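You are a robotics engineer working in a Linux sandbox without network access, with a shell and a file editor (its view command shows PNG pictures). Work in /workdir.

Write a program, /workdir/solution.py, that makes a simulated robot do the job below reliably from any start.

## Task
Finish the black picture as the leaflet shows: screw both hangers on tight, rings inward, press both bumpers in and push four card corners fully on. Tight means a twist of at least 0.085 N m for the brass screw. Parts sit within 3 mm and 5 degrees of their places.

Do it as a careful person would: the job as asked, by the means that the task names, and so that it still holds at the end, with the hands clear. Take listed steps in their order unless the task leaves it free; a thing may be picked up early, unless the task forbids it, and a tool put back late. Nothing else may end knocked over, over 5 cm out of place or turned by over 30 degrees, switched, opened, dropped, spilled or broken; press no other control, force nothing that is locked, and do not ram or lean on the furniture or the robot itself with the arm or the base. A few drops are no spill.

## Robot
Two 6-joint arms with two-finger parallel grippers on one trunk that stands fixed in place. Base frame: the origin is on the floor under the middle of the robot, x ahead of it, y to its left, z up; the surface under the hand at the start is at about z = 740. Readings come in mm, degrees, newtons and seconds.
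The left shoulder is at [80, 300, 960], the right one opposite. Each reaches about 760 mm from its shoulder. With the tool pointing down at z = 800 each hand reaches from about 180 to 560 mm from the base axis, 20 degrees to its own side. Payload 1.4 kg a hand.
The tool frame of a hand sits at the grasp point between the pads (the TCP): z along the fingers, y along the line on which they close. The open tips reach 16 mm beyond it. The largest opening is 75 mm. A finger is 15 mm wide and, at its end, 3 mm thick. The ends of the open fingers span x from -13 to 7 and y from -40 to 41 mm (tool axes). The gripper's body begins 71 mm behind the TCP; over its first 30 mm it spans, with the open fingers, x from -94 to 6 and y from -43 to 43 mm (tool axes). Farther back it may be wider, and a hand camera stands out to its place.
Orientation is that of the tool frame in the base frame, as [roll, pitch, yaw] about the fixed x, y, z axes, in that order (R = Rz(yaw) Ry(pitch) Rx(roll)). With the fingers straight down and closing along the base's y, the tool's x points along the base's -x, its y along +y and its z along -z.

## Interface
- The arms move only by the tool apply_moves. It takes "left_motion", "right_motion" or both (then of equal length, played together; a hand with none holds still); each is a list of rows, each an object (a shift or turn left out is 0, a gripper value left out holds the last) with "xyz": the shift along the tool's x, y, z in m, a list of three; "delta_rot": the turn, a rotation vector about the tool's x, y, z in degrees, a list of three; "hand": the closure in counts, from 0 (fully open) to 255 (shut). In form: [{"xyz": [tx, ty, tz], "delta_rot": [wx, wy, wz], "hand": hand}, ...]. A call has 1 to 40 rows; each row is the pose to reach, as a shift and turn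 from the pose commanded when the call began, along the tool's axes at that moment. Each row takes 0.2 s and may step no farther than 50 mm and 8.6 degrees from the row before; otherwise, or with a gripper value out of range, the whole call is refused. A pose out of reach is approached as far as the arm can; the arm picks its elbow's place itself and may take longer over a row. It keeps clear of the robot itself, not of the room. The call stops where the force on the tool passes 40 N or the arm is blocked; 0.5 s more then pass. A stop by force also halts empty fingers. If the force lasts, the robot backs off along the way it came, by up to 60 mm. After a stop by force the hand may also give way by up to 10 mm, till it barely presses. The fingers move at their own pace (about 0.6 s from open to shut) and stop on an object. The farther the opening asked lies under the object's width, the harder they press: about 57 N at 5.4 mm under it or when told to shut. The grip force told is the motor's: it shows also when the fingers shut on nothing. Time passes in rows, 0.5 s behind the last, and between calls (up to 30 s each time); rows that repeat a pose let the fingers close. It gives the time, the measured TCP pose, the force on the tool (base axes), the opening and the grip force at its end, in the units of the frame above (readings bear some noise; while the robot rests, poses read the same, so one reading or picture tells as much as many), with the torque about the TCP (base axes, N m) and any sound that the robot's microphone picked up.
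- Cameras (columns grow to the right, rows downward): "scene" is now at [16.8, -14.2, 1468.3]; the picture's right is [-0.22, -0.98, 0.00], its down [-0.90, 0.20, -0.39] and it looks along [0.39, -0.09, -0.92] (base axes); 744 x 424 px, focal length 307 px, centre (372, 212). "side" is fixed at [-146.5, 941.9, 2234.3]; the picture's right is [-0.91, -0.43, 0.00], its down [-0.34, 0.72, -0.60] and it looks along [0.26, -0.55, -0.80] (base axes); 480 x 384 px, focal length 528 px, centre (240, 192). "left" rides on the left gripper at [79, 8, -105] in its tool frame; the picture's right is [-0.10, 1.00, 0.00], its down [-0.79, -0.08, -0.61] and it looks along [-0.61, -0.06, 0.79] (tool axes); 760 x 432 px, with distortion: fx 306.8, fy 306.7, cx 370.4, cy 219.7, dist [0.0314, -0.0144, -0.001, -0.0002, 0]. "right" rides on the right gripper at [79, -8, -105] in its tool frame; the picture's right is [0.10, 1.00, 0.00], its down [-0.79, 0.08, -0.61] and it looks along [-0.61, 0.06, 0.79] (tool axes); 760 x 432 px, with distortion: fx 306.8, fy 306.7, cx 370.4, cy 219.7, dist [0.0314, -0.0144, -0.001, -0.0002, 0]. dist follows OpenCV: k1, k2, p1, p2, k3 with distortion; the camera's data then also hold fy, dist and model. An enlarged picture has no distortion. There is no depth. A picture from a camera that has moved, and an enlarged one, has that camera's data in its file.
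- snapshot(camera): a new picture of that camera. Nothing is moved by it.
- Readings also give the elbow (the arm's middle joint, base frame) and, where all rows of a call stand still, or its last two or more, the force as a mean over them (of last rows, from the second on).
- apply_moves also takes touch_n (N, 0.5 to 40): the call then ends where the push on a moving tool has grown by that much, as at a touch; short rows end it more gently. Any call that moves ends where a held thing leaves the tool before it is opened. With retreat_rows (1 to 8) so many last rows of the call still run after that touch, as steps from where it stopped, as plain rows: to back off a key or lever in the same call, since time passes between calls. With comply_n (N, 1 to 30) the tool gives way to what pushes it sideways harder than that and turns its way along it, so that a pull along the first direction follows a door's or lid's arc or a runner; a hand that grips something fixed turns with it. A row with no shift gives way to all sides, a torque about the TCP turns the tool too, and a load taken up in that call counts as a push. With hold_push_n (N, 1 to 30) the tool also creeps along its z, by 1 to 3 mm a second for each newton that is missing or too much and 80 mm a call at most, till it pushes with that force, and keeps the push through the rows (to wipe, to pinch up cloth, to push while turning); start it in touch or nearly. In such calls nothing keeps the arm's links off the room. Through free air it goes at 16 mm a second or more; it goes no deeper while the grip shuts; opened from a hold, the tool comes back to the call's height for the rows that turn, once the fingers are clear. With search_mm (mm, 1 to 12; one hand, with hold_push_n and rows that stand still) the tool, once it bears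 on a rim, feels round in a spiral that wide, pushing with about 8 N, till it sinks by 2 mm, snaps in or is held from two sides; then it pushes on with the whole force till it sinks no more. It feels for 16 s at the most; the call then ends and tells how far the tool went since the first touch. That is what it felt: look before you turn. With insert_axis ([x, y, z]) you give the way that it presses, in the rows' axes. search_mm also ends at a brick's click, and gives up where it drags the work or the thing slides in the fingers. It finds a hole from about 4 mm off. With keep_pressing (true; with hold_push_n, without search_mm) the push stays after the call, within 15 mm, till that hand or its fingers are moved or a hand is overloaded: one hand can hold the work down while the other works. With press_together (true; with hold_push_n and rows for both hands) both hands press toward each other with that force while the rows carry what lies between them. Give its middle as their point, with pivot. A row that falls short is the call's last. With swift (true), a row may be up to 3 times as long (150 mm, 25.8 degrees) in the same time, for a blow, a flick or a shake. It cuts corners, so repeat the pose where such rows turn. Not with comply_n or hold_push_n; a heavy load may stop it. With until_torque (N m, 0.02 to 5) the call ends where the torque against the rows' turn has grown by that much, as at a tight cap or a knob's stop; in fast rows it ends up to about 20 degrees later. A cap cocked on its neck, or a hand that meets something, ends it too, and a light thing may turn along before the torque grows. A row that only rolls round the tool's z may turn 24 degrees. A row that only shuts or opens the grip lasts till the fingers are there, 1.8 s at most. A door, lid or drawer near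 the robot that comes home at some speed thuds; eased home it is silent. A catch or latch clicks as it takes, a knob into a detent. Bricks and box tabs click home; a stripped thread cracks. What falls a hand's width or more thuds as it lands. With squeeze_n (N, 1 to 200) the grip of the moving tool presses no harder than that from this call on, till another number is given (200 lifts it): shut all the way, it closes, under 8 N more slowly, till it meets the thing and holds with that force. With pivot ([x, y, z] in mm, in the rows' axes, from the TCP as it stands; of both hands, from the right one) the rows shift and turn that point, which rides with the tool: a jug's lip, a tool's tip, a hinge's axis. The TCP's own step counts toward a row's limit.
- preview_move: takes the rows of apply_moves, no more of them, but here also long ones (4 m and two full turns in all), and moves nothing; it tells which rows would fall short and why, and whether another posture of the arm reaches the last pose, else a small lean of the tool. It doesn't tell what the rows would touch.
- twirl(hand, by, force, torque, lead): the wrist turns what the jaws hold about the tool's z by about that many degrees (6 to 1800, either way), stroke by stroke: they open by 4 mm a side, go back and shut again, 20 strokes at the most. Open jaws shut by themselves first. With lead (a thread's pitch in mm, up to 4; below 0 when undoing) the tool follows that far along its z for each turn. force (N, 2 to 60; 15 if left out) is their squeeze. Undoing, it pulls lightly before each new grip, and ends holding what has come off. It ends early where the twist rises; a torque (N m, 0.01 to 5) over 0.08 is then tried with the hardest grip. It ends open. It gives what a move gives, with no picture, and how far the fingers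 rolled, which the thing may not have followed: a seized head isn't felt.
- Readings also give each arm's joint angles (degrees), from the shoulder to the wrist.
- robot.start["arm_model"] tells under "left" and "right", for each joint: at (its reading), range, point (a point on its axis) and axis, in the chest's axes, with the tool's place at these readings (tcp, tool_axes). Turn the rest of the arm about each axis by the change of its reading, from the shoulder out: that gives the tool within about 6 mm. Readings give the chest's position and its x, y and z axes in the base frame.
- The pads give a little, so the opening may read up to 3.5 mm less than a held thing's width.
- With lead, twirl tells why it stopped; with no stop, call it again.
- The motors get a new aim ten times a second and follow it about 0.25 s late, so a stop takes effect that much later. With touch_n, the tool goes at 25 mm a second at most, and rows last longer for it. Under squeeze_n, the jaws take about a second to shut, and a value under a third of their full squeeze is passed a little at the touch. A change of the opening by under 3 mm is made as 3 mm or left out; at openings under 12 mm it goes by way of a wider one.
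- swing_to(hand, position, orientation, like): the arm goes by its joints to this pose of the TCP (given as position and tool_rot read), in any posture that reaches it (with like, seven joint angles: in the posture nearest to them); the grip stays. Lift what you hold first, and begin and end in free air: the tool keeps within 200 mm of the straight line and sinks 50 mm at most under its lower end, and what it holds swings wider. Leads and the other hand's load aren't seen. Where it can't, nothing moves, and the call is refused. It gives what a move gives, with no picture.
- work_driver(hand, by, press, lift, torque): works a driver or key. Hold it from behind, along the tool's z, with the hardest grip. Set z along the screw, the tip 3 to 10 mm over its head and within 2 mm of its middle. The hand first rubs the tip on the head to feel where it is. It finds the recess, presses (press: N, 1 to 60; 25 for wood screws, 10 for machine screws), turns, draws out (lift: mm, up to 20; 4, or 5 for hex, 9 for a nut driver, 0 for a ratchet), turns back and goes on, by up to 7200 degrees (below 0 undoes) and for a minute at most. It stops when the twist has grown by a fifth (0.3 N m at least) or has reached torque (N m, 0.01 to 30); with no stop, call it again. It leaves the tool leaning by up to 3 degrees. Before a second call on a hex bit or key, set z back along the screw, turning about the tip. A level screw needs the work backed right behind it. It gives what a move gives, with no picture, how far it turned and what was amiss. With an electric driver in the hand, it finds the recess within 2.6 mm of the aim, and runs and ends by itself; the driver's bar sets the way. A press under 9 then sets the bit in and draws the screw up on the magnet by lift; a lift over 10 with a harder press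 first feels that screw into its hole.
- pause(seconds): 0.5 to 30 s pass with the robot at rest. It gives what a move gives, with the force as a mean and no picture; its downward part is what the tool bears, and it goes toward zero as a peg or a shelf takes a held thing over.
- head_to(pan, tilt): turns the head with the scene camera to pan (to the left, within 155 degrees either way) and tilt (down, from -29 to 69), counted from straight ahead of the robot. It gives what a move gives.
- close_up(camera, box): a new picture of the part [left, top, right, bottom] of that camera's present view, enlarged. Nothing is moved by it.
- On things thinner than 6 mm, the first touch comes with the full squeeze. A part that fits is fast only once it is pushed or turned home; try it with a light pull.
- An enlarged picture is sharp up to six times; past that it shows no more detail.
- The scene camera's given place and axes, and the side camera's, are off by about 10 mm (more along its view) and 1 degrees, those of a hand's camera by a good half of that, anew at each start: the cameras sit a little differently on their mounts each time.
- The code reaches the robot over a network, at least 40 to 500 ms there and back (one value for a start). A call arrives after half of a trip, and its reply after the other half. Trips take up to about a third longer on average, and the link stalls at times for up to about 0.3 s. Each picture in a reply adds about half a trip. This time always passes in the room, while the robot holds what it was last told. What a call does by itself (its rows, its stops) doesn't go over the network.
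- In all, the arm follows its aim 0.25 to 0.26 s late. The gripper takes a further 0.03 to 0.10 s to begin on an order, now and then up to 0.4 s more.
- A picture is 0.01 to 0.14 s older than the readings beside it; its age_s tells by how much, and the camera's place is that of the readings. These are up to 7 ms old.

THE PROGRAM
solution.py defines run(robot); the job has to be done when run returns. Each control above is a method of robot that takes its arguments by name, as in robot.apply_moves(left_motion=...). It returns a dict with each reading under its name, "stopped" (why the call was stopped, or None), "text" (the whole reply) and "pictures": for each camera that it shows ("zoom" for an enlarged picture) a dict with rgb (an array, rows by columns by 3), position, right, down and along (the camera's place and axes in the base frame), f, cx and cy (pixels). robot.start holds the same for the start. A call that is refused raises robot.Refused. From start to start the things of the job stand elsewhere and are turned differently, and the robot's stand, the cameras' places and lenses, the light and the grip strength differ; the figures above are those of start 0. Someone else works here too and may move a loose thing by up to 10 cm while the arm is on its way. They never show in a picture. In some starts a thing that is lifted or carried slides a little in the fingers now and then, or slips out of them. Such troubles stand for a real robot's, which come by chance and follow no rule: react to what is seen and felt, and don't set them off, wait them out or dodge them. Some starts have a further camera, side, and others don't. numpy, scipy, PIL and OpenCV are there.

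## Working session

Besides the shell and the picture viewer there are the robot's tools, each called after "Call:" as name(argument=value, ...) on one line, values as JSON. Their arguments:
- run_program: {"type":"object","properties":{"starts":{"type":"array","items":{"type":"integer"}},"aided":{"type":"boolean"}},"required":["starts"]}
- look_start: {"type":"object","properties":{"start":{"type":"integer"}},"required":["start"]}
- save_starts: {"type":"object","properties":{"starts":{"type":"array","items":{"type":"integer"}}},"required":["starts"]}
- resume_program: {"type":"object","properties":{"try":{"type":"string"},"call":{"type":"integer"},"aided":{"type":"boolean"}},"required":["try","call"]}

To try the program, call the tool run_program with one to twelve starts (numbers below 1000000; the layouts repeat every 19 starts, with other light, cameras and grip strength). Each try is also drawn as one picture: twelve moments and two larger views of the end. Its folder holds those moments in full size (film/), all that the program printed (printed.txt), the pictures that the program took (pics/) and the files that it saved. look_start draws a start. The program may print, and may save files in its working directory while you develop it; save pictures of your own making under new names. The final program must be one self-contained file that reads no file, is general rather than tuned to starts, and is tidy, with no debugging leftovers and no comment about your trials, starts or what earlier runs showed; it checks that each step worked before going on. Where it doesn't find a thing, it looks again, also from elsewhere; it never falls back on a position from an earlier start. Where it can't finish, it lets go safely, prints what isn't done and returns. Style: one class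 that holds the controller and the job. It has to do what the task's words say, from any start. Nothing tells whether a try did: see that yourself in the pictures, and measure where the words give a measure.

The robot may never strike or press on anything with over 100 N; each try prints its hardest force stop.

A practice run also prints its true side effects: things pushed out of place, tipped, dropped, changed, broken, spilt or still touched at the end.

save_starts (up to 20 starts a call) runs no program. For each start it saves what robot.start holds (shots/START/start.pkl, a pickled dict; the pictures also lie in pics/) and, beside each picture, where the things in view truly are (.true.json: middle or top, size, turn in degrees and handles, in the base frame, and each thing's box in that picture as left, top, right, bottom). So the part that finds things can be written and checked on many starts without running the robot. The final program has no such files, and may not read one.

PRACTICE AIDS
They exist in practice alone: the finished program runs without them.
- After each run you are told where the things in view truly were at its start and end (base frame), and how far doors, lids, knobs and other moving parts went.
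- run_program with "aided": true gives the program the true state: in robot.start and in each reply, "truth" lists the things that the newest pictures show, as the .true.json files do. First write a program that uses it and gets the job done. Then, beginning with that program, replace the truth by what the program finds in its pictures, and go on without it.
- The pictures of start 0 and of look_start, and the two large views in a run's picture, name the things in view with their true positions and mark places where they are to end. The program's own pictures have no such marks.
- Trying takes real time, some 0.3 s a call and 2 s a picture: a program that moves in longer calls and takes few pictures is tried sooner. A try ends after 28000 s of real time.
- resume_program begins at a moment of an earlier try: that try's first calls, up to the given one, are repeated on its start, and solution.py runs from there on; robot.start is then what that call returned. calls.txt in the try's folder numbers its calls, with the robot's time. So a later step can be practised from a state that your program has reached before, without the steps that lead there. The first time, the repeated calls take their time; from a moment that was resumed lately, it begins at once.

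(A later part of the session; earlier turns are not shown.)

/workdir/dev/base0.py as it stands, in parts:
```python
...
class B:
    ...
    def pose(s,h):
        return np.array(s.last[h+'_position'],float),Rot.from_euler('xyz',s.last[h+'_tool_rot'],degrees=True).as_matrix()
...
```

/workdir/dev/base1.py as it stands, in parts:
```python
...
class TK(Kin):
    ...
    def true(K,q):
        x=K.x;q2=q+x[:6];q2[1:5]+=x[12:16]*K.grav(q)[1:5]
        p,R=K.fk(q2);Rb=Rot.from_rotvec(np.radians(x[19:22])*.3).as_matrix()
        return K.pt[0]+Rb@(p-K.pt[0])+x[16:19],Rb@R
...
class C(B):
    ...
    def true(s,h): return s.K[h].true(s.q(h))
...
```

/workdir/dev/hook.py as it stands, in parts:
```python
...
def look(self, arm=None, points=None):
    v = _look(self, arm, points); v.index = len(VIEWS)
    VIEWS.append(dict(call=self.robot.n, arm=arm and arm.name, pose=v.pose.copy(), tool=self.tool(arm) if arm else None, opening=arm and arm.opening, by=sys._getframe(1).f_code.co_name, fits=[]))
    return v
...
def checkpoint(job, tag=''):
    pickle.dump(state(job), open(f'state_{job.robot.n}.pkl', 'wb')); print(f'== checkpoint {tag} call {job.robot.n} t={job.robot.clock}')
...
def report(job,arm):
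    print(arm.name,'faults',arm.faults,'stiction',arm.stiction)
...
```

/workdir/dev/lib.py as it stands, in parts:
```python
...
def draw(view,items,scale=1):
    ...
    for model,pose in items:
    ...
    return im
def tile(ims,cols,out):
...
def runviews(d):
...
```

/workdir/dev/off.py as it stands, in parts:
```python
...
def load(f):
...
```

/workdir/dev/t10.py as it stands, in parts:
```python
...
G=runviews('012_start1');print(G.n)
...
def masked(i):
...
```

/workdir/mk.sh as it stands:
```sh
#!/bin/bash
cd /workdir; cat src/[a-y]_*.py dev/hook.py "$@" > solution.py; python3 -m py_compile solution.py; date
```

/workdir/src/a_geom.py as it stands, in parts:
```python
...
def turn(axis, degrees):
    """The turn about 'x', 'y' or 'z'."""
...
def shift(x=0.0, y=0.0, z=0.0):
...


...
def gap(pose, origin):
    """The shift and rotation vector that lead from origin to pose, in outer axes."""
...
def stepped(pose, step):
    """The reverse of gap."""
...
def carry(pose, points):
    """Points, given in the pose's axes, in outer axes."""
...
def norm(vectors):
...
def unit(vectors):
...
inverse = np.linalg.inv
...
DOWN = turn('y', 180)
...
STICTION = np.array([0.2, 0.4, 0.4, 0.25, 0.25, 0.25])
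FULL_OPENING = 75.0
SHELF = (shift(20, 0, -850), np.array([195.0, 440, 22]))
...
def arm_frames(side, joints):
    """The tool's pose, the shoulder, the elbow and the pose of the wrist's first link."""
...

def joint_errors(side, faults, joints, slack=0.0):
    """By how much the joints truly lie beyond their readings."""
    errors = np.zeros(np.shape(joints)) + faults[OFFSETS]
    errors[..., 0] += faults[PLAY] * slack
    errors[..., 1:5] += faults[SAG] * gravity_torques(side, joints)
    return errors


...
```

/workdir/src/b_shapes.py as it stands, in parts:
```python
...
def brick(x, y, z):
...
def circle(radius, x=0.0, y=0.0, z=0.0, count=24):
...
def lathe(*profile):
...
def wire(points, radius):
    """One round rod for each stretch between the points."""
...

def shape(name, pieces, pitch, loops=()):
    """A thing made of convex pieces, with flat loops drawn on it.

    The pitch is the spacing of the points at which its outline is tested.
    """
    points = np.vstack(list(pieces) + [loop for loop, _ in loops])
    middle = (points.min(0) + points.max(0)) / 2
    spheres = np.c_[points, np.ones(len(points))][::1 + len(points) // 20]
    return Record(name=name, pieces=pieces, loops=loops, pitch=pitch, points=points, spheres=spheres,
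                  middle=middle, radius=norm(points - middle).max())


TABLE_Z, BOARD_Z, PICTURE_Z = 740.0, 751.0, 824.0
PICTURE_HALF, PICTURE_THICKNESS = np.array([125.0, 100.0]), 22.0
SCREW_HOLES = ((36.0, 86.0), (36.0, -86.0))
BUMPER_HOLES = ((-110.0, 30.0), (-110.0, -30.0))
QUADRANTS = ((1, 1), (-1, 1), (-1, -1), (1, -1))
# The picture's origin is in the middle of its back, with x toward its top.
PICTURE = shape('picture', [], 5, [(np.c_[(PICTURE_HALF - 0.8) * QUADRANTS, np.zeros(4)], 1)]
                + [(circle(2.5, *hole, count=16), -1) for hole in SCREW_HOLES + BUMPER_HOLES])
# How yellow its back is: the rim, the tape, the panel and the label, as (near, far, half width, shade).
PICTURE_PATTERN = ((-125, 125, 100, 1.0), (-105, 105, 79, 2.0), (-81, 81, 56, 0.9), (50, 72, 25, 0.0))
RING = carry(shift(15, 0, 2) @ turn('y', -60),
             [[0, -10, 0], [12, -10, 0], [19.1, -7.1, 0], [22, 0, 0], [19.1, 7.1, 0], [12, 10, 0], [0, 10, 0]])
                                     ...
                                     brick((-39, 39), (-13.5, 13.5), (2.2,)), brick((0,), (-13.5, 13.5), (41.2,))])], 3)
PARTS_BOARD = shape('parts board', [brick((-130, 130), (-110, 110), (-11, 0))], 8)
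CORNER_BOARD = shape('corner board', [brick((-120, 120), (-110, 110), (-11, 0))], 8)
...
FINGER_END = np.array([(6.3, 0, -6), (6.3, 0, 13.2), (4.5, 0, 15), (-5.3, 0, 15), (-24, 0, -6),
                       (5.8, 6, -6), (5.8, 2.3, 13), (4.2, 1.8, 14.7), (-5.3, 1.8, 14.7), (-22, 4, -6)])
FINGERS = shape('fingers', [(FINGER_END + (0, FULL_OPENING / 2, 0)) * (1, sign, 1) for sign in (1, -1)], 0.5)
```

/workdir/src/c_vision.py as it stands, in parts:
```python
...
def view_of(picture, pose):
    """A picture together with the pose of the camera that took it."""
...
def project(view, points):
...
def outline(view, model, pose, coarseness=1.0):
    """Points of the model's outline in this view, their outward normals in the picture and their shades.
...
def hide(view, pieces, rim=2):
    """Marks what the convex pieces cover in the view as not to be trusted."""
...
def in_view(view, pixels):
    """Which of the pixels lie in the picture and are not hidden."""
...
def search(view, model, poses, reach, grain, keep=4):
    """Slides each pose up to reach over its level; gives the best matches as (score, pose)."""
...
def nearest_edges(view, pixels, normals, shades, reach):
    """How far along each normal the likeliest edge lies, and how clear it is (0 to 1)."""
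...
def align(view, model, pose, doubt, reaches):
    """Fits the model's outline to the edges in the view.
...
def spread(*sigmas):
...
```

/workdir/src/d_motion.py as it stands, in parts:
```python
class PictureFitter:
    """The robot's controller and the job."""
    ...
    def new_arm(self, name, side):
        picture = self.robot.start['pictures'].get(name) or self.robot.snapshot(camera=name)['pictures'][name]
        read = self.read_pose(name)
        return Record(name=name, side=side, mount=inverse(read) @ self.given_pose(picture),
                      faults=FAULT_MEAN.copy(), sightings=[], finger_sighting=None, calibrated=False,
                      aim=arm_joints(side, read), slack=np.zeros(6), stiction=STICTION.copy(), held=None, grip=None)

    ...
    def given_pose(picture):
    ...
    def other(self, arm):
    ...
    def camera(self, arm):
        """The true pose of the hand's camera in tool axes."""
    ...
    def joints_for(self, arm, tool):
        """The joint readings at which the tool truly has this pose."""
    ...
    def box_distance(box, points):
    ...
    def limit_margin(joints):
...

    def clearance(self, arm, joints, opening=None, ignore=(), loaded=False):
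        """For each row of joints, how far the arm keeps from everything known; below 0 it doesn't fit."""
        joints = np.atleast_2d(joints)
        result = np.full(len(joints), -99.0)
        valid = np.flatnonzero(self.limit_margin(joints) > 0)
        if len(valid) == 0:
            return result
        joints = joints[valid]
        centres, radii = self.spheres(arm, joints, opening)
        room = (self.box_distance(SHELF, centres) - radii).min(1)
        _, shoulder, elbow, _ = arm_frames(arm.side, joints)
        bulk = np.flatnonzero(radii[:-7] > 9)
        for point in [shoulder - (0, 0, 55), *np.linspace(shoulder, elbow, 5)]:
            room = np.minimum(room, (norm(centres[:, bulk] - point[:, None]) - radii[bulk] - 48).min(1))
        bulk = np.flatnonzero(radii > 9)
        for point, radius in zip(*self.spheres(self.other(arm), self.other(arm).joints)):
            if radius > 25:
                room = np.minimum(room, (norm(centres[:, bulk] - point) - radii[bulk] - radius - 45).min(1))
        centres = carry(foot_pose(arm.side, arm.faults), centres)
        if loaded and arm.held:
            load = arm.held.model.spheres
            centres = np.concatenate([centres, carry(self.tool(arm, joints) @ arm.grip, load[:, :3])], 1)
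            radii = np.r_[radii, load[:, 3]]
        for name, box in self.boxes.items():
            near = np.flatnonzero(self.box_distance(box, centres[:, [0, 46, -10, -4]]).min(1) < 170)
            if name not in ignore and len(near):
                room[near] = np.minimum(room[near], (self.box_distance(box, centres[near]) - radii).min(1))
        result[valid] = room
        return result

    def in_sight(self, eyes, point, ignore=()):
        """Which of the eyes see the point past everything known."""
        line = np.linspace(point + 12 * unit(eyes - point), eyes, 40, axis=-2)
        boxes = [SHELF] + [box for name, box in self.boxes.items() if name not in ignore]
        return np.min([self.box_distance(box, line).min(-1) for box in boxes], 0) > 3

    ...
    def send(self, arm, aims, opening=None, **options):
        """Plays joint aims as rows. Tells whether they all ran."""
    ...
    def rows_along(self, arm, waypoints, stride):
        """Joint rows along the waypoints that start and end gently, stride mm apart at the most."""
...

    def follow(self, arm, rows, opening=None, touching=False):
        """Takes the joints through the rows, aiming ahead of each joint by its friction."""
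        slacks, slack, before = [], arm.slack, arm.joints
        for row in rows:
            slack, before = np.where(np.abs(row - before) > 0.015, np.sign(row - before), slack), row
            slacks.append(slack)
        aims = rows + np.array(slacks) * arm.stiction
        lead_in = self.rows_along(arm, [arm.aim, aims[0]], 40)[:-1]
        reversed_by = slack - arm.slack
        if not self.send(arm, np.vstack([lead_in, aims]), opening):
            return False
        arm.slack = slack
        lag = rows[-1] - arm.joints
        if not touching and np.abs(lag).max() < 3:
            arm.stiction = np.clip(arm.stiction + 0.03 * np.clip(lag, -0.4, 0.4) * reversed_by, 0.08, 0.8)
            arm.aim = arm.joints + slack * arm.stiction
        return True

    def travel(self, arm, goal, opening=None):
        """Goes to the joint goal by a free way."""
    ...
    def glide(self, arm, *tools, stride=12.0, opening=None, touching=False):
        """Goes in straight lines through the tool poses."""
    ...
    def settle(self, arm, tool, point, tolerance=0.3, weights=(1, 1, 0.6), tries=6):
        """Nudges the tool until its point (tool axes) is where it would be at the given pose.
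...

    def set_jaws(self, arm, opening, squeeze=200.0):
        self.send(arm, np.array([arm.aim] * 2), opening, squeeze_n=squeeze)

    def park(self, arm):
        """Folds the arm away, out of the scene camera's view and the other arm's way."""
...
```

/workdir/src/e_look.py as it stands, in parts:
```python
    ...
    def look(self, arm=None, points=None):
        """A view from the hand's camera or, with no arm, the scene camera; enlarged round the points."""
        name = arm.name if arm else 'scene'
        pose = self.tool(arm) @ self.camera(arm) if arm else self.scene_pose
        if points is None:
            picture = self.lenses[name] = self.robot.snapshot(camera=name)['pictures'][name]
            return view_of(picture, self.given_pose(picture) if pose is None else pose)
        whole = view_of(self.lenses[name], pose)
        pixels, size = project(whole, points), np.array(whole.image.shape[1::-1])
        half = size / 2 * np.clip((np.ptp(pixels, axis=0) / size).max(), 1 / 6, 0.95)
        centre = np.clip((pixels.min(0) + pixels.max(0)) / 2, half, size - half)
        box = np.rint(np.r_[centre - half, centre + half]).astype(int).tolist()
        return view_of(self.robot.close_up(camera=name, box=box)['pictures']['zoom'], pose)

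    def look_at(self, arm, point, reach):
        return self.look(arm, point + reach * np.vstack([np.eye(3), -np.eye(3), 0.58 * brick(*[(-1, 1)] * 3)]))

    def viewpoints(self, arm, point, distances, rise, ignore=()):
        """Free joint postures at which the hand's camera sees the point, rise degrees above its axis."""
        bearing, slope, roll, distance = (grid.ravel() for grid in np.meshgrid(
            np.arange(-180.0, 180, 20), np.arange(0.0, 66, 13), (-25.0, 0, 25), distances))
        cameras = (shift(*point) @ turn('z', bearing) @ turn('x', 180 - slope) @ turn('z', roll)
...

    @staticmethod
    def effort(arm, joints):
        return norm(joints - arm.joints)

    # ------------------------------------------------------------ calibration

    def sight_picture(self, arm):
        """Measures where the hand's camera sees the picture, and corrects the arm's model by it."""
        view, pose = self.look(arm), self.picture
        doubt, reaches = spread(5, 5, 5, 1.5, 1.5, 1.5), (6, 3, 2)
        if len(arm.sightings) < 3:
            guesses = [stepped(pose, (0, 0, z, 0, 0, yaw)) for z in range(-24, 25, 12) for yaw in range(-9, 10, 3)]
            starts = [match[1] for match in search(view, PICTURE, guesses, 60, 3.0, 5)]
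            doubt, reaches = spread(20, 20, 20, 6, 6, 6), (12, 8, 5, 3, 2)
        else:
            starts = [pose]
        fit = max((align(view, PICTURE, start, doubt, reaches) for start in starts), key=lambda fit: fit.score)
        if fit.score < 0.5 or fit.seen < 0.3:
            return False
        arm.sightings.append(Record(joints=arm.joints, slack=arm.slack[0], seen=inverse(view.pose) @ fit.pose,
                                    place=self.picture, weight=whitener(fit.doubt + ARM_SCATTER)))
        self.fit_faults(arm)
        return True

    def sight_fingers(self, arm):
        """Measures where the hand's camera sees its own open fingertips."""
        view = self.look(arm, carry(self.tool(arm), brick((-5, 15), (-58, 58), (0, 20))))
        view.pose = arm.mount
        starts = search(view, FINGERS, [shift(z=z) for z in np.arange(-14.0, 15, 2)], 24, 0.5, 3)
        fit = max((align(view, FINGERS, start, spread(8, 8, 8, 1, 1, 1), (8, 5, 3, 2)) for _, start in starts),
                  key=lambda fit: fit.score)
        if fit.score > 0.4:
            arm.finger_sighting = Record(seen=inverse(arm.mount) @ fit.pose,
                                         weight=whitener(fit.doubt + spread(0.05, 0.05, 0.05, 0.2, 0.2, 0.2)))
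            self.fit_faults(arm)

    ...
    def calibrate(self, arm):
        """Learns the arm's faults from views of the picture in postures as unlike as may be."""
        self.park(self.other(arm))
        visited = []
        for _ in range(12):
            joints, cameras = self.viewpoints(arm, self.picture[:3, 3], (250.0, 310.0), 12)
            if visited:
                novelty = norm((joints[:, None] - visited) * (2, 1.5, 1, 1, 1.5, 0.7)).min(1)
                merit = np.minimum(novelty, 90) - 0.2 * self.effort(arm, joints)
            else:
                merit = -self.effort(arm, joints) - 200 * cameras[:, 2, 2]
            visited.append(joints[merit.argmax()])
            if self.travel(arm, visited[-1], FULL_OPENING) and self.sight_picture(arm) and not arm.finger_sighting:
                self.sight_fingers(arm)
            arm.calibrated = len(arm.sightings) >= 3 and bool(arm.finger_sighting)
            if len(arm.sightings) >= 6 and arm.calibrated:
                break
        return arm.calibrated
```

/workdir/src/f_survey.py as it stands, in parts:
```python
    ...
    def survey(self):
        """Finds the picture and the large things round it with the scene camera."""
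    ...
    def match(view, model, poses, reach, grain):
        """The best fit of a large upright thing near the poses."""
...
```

View /tmp/m.png

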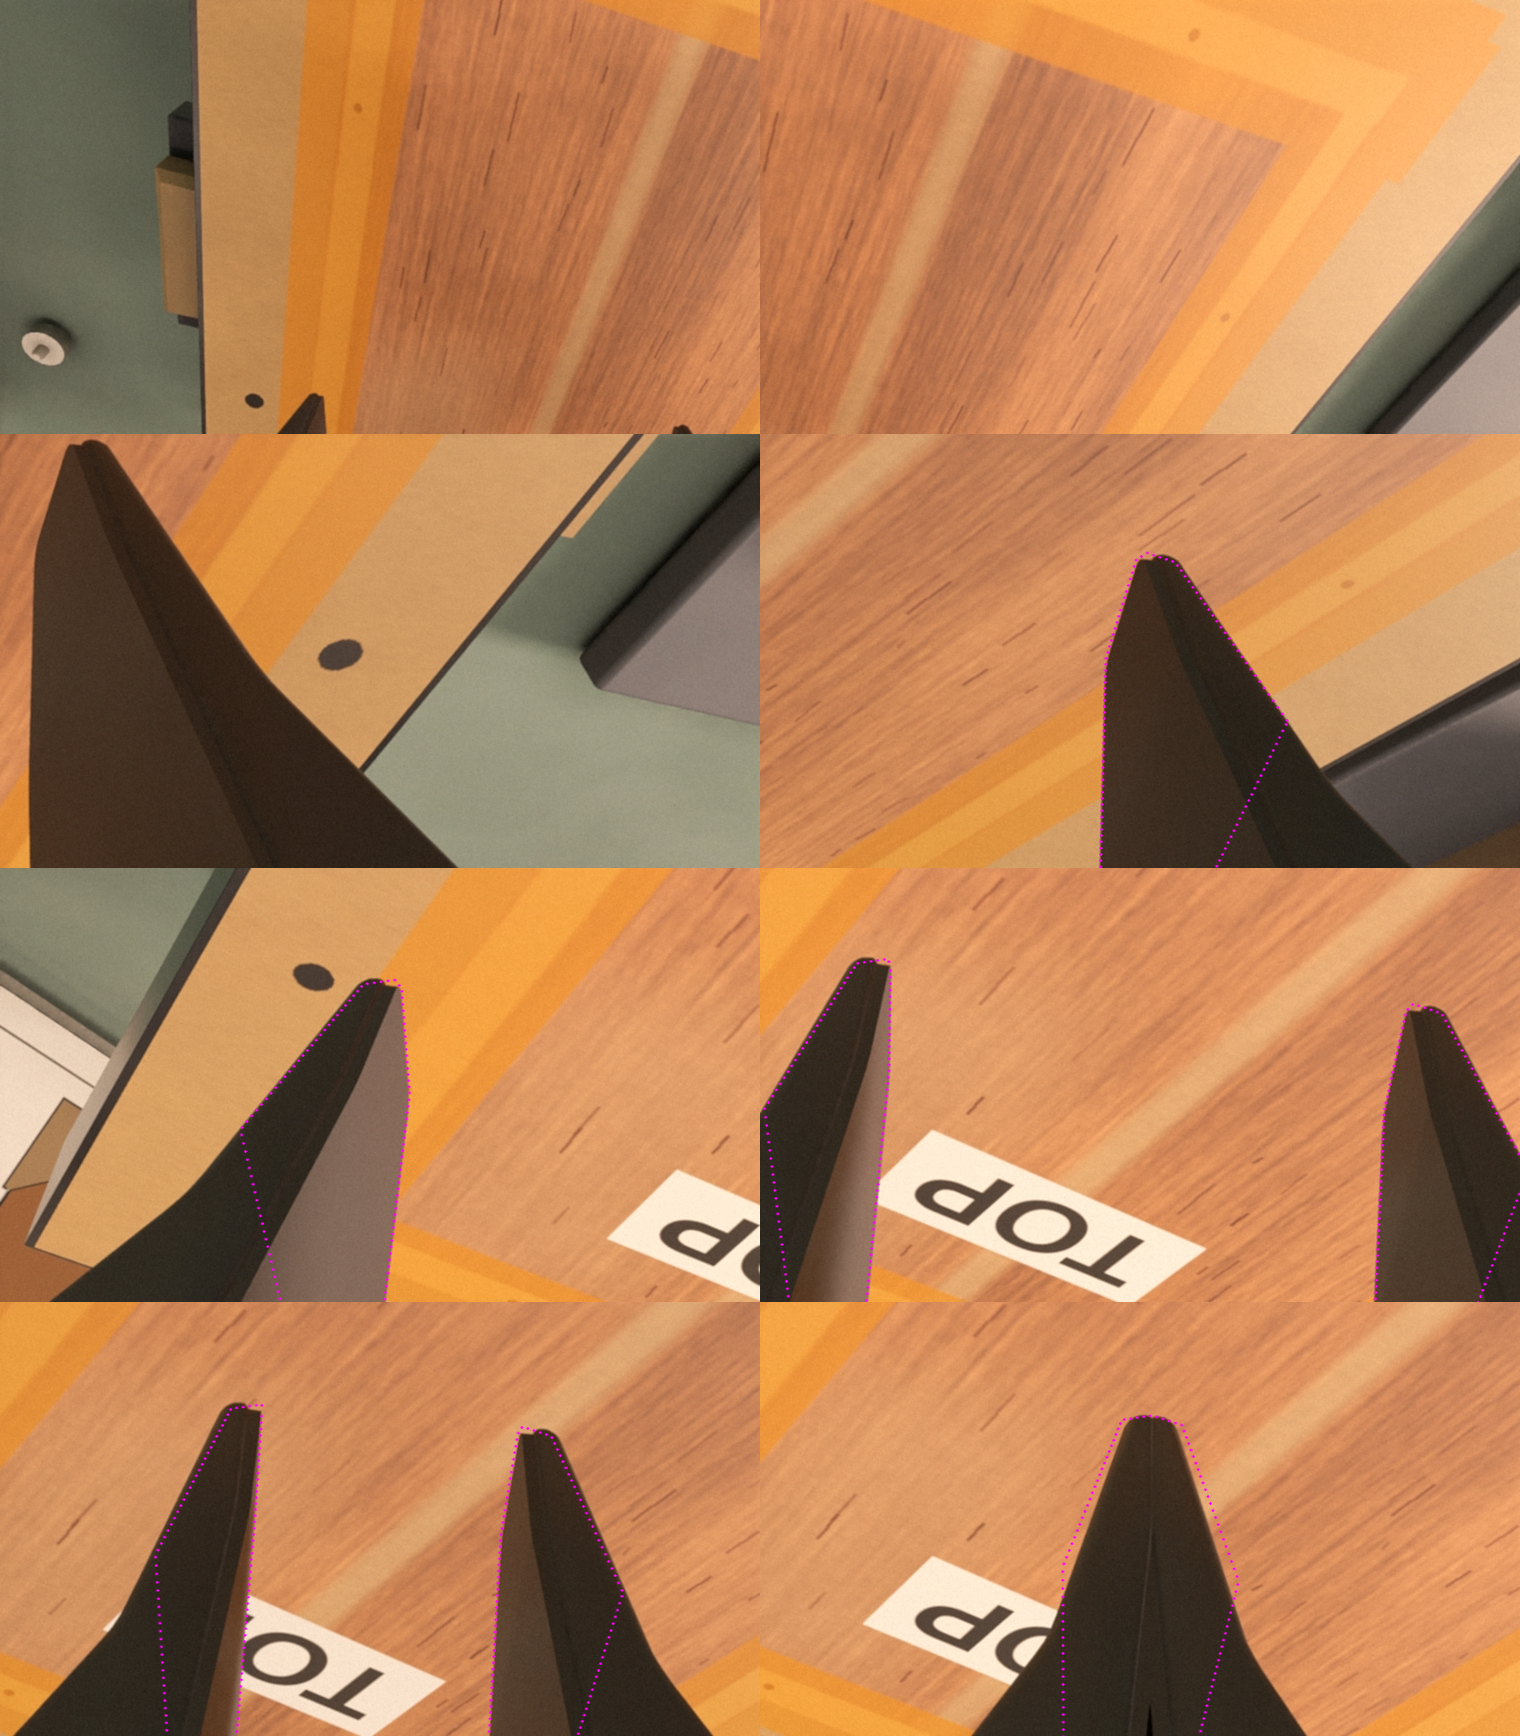

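```bash
cd /workdir && cat > dev/t11.py <<'EOF'
exec(open('/workdir/dev/t10.py').read().split('def joint')[0])
exec('def masked'+open('/workdir/dev/t10.py').read().split('def masked')[1].split('for b in')[0])
def joint(views,P):
    obs=[]
    OUT=shape('o',[],5,[(np.c_[(PICTURE_HALF+.2)*QUADRANTS,np.zeros(4)],-1)])
    for v in views:
        f=align(v,PICTURE,P,spread(2,2,1,.1,.1,.1),(25,12,5,3,2))
        if f.score<.4: continue
        for M in (PICTURE,OUT):
            pts,n,sh=outline(v,M,f.pose,.25);px=project(v,carry(f.pose,pts));k=in_view(v,px)
            if M is OUT:
                eye=carry(inverse(P),v.pose[:3,3]);sh=sh*0
                for a in (0,1): k&=~((abs(pts[:,a])>PICTURE_HALF[a]+.1)&(eye[a]*np.sign(pts[:,a])>PICTURE_HALF[a]))
            if k.sum()<5: continue
            o,c=nearest_edges(v,px[k],n[k],sh[k]-(M is OUT),5);g=c>.7
            obs.append((v,pts[k][g],n[k][g],(px[k]+n[k]*o[:,None])[g],sh[k][g]))
    def F(x):
        Q=stepped(P,x[:6]);r=[]
        for v,p,n,px,sh in obs:
            p=p.copy();e=sh>0
            for j,(a,s) in enumerate(((0,1),(0,-1),(1,1),(1,-1))): p[e&(p[:,a]*s>PICTURE_HALF[a]-.85),a]-=s*x[6+j]
            for j,h in enumerate(SCREW_HOLES+BUMPER_HOLES):
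                m=(norm(p[:,:2]-h)<3)&(sh<0);p[m,:2]=h+(p[m,:2]-h)*(1+x[10]/2.5)+x[11+2*j:13+2*j]
            m=sh==0;p[m,:2]*=PICTURE_HALF/(PICTURE_HALF+.2)
            r.append(((project(v,carry(Q,p))-px)*n).sum(1))
        return np.r_[np.concatenate(r),x[6:]*.01,100*(x[6]-x[7])]
    o=least_squares(F,np.zeros(19),loss='cauchy',f_scale=.4);print(len(obs),o.x[:6],'inset',o.x[6:10]+.8,'r',o.x[10]+2.5,(o.x[11:].reshape(4,2)+(SCREW_HOLES+BUMPER_HOLES)).ravel(),np.median(abs(o.fun)))
for b in (0,8): joint([masked(i) for i in range(b+1,b+8)],P)
joint([runviews('009_start1')(1)],pickle.load(open('runs/009_start1/state_7.pkl','rb'))['picture']) if 0 else 0
tile([draw(G(i),[]) for i in (9,10,14,15)],2,'/tmp/m.png')
EOF
python3 dev/t11.py
```

```text
24
10 [-13.43   0.92   0.53  -0.15   0.33   0.1 ] inset [0.8  0.8  1.1  1.32] r 2.6559213675491318 [  50.51   85.32   49.92  -85.23 -110.     30.   -110.    -30.  ] 0.10846895860096217
8 [ 1.84 -0.35  1.17  0.15 -0.01 -0.13] inset [0.83 0.83 0.92 1.64] r 2.631879749855869 [  35.82   85.53   36.    -86.   -109.47   30.51 -109.42  -29.7 ] 0.10846602216070211
```

View /tmp/m.png

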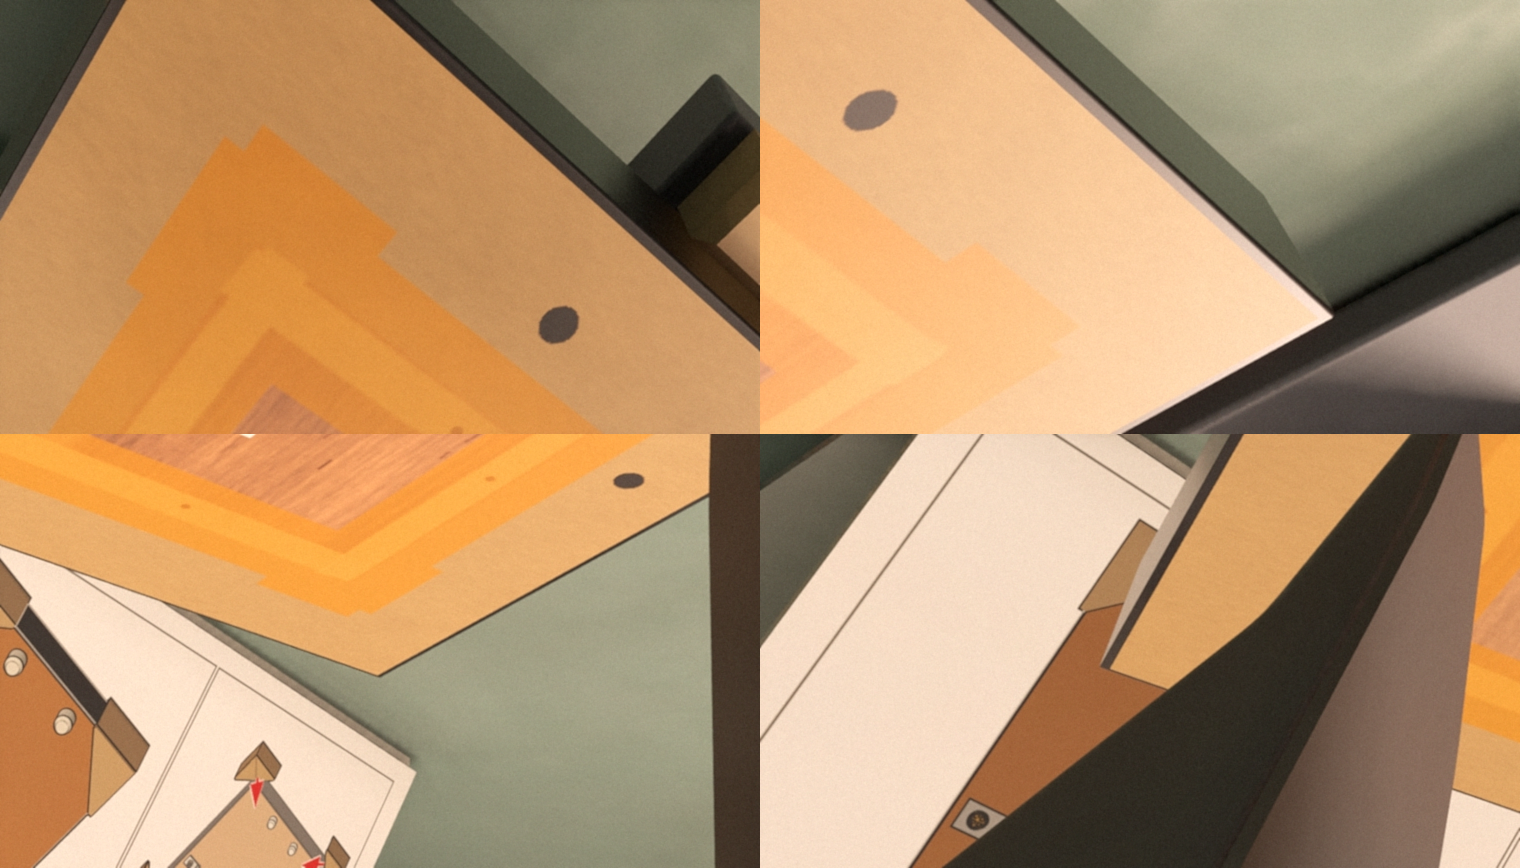

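```bash
cd /workdir && python3 - <<'EOF'
s=open('src/b_shapes.py').read()
a=s.index("def shape(");b=s.index("TABLE_Z, BOARD_Z")
s=s[:a]+'''def shape(name, pieces, pitch, loops=(), **more):
    """A thing made of convex pieces, with flat loops drawn on it.

    The pitch is the spacing of the points at which its outline is tested.
    """
    points = np.vstack(list(pieces) + [loop for loop, _ in loops])
    middle = (points.min(0) + points.max(0)) / 2
    spheres = np.c_[points, np.ones(len(points))][::1 + len(points) // 20]
    return Record(name=name, pieces=pieces, loops=loops, pitch=pitch, points=points, spheres=spheres,
                  middle=middle, radius=norm(points - middle).max(), **more)


def pinches(place, width, pad=(0.5, 0, 11), pitches=np.arange(-180.0, 180, 6), flips=(0, 180), cost=0.0):
    """Ways to pinch a thing across the y axis of a place on it, with the pad's point there.

    The grips are the thing's poses in tool axes.
    """
    return [Record(grip=inverse(place @ DOWN @ turn('y', pitch) @ turn('z', flip) @ shift(*np.negative(pad))),
                   width=width, pitch=pitch, cost=cost) for pitch in pitches for flip in flips]


'''+s[b:]
a=s.index("PICTURE = shape");b=s.index("# How yellow")
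s=s[:a]+'''PICTURE = shape('picture', [], 5, [(np.c_[np.multiply((124.2, 98.7), QUADRANTS), np.zeros(4)], 1)]
                + [(circle(2.6, x, sign * y, count=16), -1) for x, y in ((35.75, 85.25), (-109.4, 30.1)) for sign in (1, -1)])
'''+s[b:]
a=s.index("RING = carry");b=s.index("PARTS_BOARD")
s=s[:a]+'''ROUND = turn('z', np.arange(0.0, 360, 10))
RING_PLANE = shift(15, 0, 2) @ turn('y', -60)
RING = carry(RING_PLANE, [[0, -10, 0], [12, -10, 0], [19.1, -7.1, 0], [22, 0, 0], [19.1, 7.1, 0], [12, 10, 0], [0, 10, 0]])
HANGER = shape('hanger', [brick((-9, 15), (-7.5, 7.5), (0, 1.2)), brick((13, 17), (-7.5, 7.5), (0, 4))]
               + wire(RING, 1.25), 1.2, [(circle(3, z=1.2, count=16), 0), (circle(3, count=16)[::-1], 0)],
               alike=np.eye(4)[None], squeeze=25, play=7,
               holds=pinches(RING_PLANE @ shift(9.5) @ turn('y', 60), 22.5, (0.5, 0, 10))
               + pinches(RING_PLANE @ shift(17) @ turn('y', 90) @ turn('z', 90), 2.5, (-1, 0, 8), np.arange(-72.0, 73, 6), cost=0.2))
SCREW = shape('screw', [lathe((2.5, 0), (2.5, 11)), lathe((4.5, 11), (4.5, 14.5), (3.4, 16))], 0.7,
              alike=ROUND, squeeze=25, play=6, holds=pinches(shift(z=13.2), 9, (0.5, 0, 11.5), flips=(0,)))
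BUMPER = shape('bumper', [lathe((1.5, 0), (2.5, 1.5), (2.5, 7)), lathe((7.5, 7), (7.5, 13.5), (5.3, 15.7))], 1,
               alike=ROUND, squeeze=25, play=6, holds=pinches(shift(z=12), 15, (0.5, 0, 11.5), flips=(0,)))
CORNER = shape('corner', [np.vstack([brick((-36.8, 36.8), (-13.5, 13.5), (0,)),
                                     brick((-39, 39), (-13.5, 13.5), (2.2,)), brick((0,), (-13.5, 13.5), (41.2,))])], 3,
               alike=turn('z', np.array([0.0, 180])), squeeze=25, play=9,
               holds=pinches(shift(z=25), 27, (-2, 0, 5), np.arange(-96.0, 97, 6), flips=(0,)))
'''+s[b:]
s=s.replace('''FINGERS = shape''','''FINGER = np.vstack([FINGER_END, brick((-70, 7), (0, 26), (-60,))])
PALM = brick((-94, 8), (-66, 66), (-100, -60))
FINGERS = shape''')
open('src/b_shapes.py','w').write(s)

s=open('src/a_geom.py').read()
s=s.replace("FULL_OPENING =","STIFFNESS = np.array([1.4, 1.4, 1.4, 0.175, 0.175, 0.175])  # N m a degree\nFULL_OPENING =")
s=s.replace('''def joint_errors(''','''def force_torques(side, joints, point, force):
    """The joint torques, in N m, of a force (base axes) at a point of the tool."""
    points = carry(arm_frames(side, joints[..., None, :] + np.vstack([np.zeros(6), 0.1 * np.eye(6)]))[0], point)
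    return (points[..., 1:, :] - points[..., :1, :]) @ force / np.radians(0.1) / 1000


def joint_errors(''')
open('src/a_geom.py','w').write(s)

s=open('src/d_motion.py').read()
s=s.replace("held=None, grip=None)","held=None, grip=None,\n                      weight=0.0)")
s=s.replace('''    def clearance(self, arm, joints, opening=None, ignore=(), loaded=False):
        """For each row of joints, how far the arm keeps from everything known; below 0 it doesn't fit."""''','''    def obstacles(self, ignore=()):
        """The boxes round everything known, but for the named things."""
        boxes = [box for name, box in self.boxes.items() if name not in ignore]
        for part in self.parts:
            if part.name not in ignore and part.pose is not None and not any(arm.held is part for arm in self.arms):
                for points in filter(len, (part.model.pieces[0], np.vstack([np.zeros((0, 3))] + part.model.pieces[1:]))):
                    axes = part.pose @ RING_PLANE if part.model is HANGER and len(points) > 8 else part.pose
                    local = carry(inverse(axes) @ part.pose, points)
                    boxes.append((inverse(axes @ shift(*(local.min(0) + local.max(0)) / 2)), np.ptp(local, axis=0) / 2))
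        return boxes

    def clearance(self, arm, joints, opening=None, ignore=(), loaded=False, fine=False):
        """For each row of joints, how far the arm keeps from everything known; below 0 it doesn't fit.

        For fine work, the fingertips' distances count several times.
        """''')
s=s.replace('''        for name, box in self.boxes.items():
            near = np.flatnonzero(self.box_distance(box, centres[:, [0, 46, -10, -4]]).min(1) < 170)
            if name not in ignore and len(near):
                room[near] = np.minimum(room[near], (self.box_distance(box, centres[near]) - radii).min(1))''','''        gain = np.clip(20 / radii, 1, 8) if fine else 1
        for box in self.obstacles(ignore):
            near = np.flatnonzero(self.box_distance(box, centres[:, [0, 46, 52, 58, -1]]).min(1) < 170)
            if len(near):
                room[near] = np.minimum(room[near], ((self.box_distance(box, centres[near]) - radii) * gain).min(1))''')
s=s.replace('''        boxes = [SHELF] + [box for name, box in self.boxes.items() if name not in ignore]
''','''        boxes = [SHELF] + [box for name, box in self.boxes.items() if name not in ignore]
''')
s=s.replace("aims = rows + np.array(slacks) * arm.stiction","aims = rows + np.array(slacks) * arm.stiction + self.droop(arm, rows)")
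s=s.replace("arm.aim = arm.joints + slack * arm.stiction","arm.aim = arm.joints + slack * arm.stiction + self.droop(arm, arm.joints)")
s=s.replace('''    def follow(self''','''    @staticmethod
    def droop(arm, joints):
        """By how much the joints must aim beyond their place to bear the load in the hand."""
        if not arm.weight:
            return 0.0
        return force_torques(arm.side, joints, carry(arm.grip, arm.held.model.middle), (0, 0, arm.weight)) / STIFFNESS

    def push(self, arm, tool, point, force, stride=10.0, hold=0):
        """Aims the joints so that the tool, were it at this pose, would press with the force at its point."""
        joints = self.joints_for(arm, tool)
        aim = (joints + arm.slack * arm.stiction + self.droop(arm, joints)
               + force_torques(arm.side, joints, point, np.array(force, float)) / STIFFNESS)
        return self.send(arm, np.vstack([self.rows_along(arm, [arm.aim, aim], stride)] + [aim] * hold))

    def follow(self''')
s=s.replace('''    def set_jaws(self, arm, opening, squeeze=200.0):
        self.send(arm, np.array([arm.aim] * 2), opening, squeeze_n=squeeze)''','''    def set_jaws(self, arm, opening, squeeze=200.0):
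        self.send(arm, np.array([arm.aim] * 2), min(opening, FULL_OPENING), squeeze_n=squeeze)''')
open('src/d_motion.py','w').write(s)

s=open('src/e_look.py').read()
a=s.index("        if points is None:");b=s.index("    def look_at")
s=s[:a]+'''        if points is None:
            picture = self.lenses[name] = self.robot.snapshot(camera=name)['pictures'][name]
        else:
            whole = view_of(self.lenses[name], pose)
            pixels, size = project(whole, points), np.array(whole.image.shape[1::-1])
            pixels = np.clip(pixels, 0, size)
            half = size / 2 * np.clip((np.ptp(pixels, axis=0) / size).max(), 1 / 6, 0.95)
            centre = np.clip((pixels.min(0) + pixels.max(0)) / 2, half, size - half)
            box = np.rint(np.r_[centre - half, centre + half]).astype(int).tolist()
            picture = self.robot.close_up(camera=name, box=box)['pictures']['zoom']
        view = view_of(picture, self.given_pose(picture) if pose is None else pose)
        if arm:
            fingers = [(FINGER + (0, arm.opening / 2, 0)) * (1, sign, 1) for sign in (1, -1)]
            hide(view, [carry(self.tool(arm), piece) for piece in fingers + [PALM]], 2 if arm.finger_sighting else 12)
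        return view

'''+s[b:]
s=s.replace('''        view.pose = arm.mount
''','''        view.pose, view.hidden[:] = arm.mount, 0
''')
s=s.replace('''        view, pose = self.look(arm), self.picture
        doubt, reaches = spread(5, 5, 5, 1.5, 1.5, 1.5), (6, 3, 2)
        if len(arm.sightings) < 3:
            guesses = [stepped(pose, (0, 0, z, 0, 0, yaw)) for z in range(-24, 25, 12) for yaw in range(-9, 10, 3)]
            starts = [match[1] for match in search(view, PICTURE, guesses, 60, 3.0, 5)]
            doubt, reaches = spread(20, 20, 20, 6, 6, 6), (12, 8, 5, 3, 2)
        else:
            starts = [pose]
        fit = max((align(view, PICTURE, start, doubt, reaches) for start in starts), key=lambda fit: fit.score)
        if fit.score < 0.5 or fit.seen < 0.3:
''','''        view = self.look(arm, carry(self.picture, 1.1 * PICTURE.points) if arm.sightings else None)
        guesses = [stepped(self.picture, (0, 0, z, 0, 0, yaw)) for z in range(-24, 25, 12) for yaw in range(-9, 10, 3)]
        starts = [self.picture] + [match[1] for match in search(view, PICTURE, guesses, 60, 3.0, 5)]
        fit = max((align(view, PICTURE, start, spread(20, 20, 20, 6, 6, 6), (18, 12, 8, 5, 3, 2)) for start in starts),
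                  key=lambda fit: fit.score)
        if fit.score < 0.65 or fit.seen < 0.4:
''')
s=s.replace("self.viewpoints(arm, self.picture[:3, 3], (250.0, 310.0), 12)","self.viewpoints(arm, self.picture[:3, 3], (250.0, 310.0), 8)")
open('src/e_look.py','w').write(s)
EOF
cat > src/g_handle.py <<'EOF'
    # ------------------------------------------------------------ choosing a hold

    def ease(self, arm, tools, opening, ignore=()):
        """How well the arm can take each tool pose: below 0 not at all, from about 1 on with room to spare."""
        joints = self.joints_for(arm, tools.reshape(-1, 4, 4))
        room = self.clearance(arm, joints, opening, ignore, fine=True)
        margin = np.minimum(self.limit_margin(joints) - 2, (joints[:, 2] - 24) * 0.6)
        least = np.minimum(room / 10, margin / 12)
        return (np.minimum(least, 1) + 0.1 * np.clip(least, 0, 3)).reshape(tools.shape[:-2])

    @staticmethod
    def backed(tools, distance):
        """The tool poses drawn back from the work, upward and along the fingers."""
        way = unit((0, 0, 1) - 0.6 * tools[..., :3, 2])
        way = unit(way - (way * tools[..., :3, 1]).sum(-1, keepdims=True) * tools[..., :3, 1])
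        return shift(*np.moveaxis(way * distance, -1, 0)) @ tools

    def hold_ease(self, arm, part, poses, holds):
        """For each hold, the best ease and tool pose with the part at one of the poses or its likes."""
        poses = (np.reshape(poses, (-1, 1, 4, 4)) @ part.model.alike).reshape(-1, 4, 4)
        tools = poses[:, None] @ inverse(np.array([hold.grip for hold in holds]))
        widths, ease = np.array([hold.width for hold in holds]), np.zeros(tools.shape[:2])
        for width in set(widths):
            some, opening = widths == width, width + 2 * part.model.play
            ease[:, some] = np.minimum(self.ease(arm, tools[:, some], opening, (part.name,)),
                                       self.ease(arm, self.backed(tools[:, some], 25), opening, (part.name,)))
        joints = self.joints_for(arm, tools)
        ease -= 0.1 * ((joints[..., 4] / 60)**2 + (joints[..., 5] / 120)**2)
        return ease.max(0), tools[ease.argmax(0), np.arange(len(holds))]

    # ------------------------------------------------------------ seeing a part

    def refit(self, view, part, reach, turns=(0.0,)):
        """Finds a resting part again within reach of where it was. Gives the fit."""
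        model = part.model
        poses = [stepped(part.pose, (0, 0, 0, 0, 0, yaw)) for yaw in turns]
        grain = norm(part.pose[:3, 3] - view.pose[:3, 3]) / view.focal[0]
        reaches = np.maximum(np.array([1.2, 0.7, 0.35, 0.2]) * model.pitch**0.5 / grain, 2)
        starts = [pose for _, pose in search(view, model, poses, reach, model.pitch / 3, 3)]
        return max((align(view, model, start, spread(3, 3, 0.8, 1, 1, 8), reaches) for start in starts or poses),
                   key=lambda fit: fit.score)

    def see_held(self, arm, view=None):
        """Measures how the part sits in the fingers. Gives the fit."""
        model, tool = arm.held.model, self.tool(arm)
        view = view or self.look_at(arm, carry(tool @ arm.grip, model.middle), model.radius + 4)
        inner = Record(**{**vars(view), 'pose': self.camera(arm)})
        reaches = np.maximum(np.array([1.5, 1, 0.6, 0.35, 0.2]) * view.focal[0] / 140, 2)
        starts = [shift(x, 0, 11) @ turn('y', pitch) @ shift(z=-11) @ arm.grip for x, pitch in ((0, 0), (2, 0), (-2, 0), (0, 12), (0, -12))]
        fit = max((align(inner, model, start, spread(1, 0.5, 1, 2, 6, 2), reaches) for start in starts),
                  key=lambda fit: fit.score)
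        if fit.score > 0.35:
            arm.grip = fit.pose
        return fit

    # ------------------------------------------------------------ picking up

    def pick(self, arm, part, hold, tool):
        """Takes the part with the hold, at about this tool pose. Tells whether it is in the hand."""
        model = part.model
        self.park(self.other(arm))
        if not self.travel(arm, self.joints_for(arm, self.backed(tool, 28)), hold.width + 2 * model.play):
            return False
        for distance, reach in ((7, 8), (0, 2.5)):
            view = self.look_at(arm, carry(part.pose, model.middle), model.radius + reach)
            fit = self.refit(view, part, reach, (0.0,) if len(model.alike) > 2 else (-8.0, 0, 8))
            print('   refit', gap(fit.pose, part.pose), round(fit.score, 2), round(fit.seen, 2))  # DEV
            if fit.score < 0.3:
                return False
            part.pose = fit.pose
            tools = part.pose @ (turn('z', np.arange(360.0)) if len(model.alike) > 2 else model.alike) @ inverse(hold.grip)
            tool = tools[norm(gap(tools, tool)[:, 3:]).argmin()]
            self.glide(arm, self.backed(tool, distance), stride=8)
        n = self.robot.n  # DEV
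        error = self.settle(arm, tool, (0, 0, 11), 0.6, (1, 1, 1))
        print('   settled', round(error, 2), self.robot.n - n)  # DEV
        self.set_jaws(arm, 0, model.squeeze)
        arm.held, arm.hold, arm.grip = part, hold, inverse(self.tool(arm)) @ tool @ hold.grip
        arm.grip[1, 3] = hold.grip[1, 3]
        print('   width', arm.opening, self.reply[arm.name + '_grasp_force'], gap(arm.grip, hold.grip))  # DEV
        self.glide(arm, self.backed(tool, 28))
        fit = self.see_held(arm)
        print('   held', gap(fit.pose, hold.grip), round(fit.score, 2), round(fit.seen, 2), arm.opening)  # DEV
        return fit.score > 0.35

EOF
cat >> dev/hook.py <<'EOF'
KINDS={'corner protector':CORNER,'strap hanger':HANGER,'brass screw':SCREW,'wall bumper':BUMPER}
FRAMES=[(350,-66),(500,-66),(550,-66),(550,34),(500,-116),(550,-66),(350,-116),(500,-16),(450,-166),(500,-66),(400,-16),(400,-66),(400,-66),(400,-166),(450,-16),(500,-116),(400,-16),(400,34),(350,-66)]
def true_parts(job,layout,things=None):
    import glob,json
    G=job.picture@inverse(shift(*FRAMES[layout],824));job.gauge=G
    T=things or {(t['name'],tuple(t['centre'])):t for f in glob.glob(f'/workdir/shots/{layout}/pics/*.true.json') for t in json.load(open(f))['things']}.values()
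    job.parts=[]
    for t in sorted(T,key=lambda t:(t['name'],t['centre'])):
        if t['name'] in KINDS:
            m=KINDS[t['name']];R=turn('z',t['yaw'])@turn('y',0 if m is CORNER else t['tilt'])
            p=shift(*t['centre'])@R@shift(*{'corner':(0,0,-3.5),'hanger':(-9.5,0,-11.3),'screw':(0,0,-8),'bumper':(0,0,-7.8)}[m.name])
            job.parts.append(Record(name=f'{m.name} {sum(q.model is m for q in job.parts)}',model=m,pose=G@p,done=False))
    return {p.name:p for p in job.parts}
def truth(job,*names):
    F=(inverse(job.gauge)@job.picture)[:3,3]
    for t in job.robot.things:
        if any(n in t['name'] for n in names) and norm(t['centre'][:2]-F[:2])<190: print('   TRUTH',t['name'][-12:],t['centre']-F,t.get('yaw'),t.get('tilt'),t.get('now',''),t.get('axis',''),t['pivot']-F if 'pivot' in t else '')
EOF
cat > dev/e7.py <<'EOF'
def experiment(robot):
    job=PictureFitter(robot)
    print(job.survey())
    for arm in job.arms[::-1]:
        print(job.calibrate(arm),robot.n,robot.clock);report(job,arm)
    checkpoint(job)
EOF
./mk.sh dev/e7.py
```

```text
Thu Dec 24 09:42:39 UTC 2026
```

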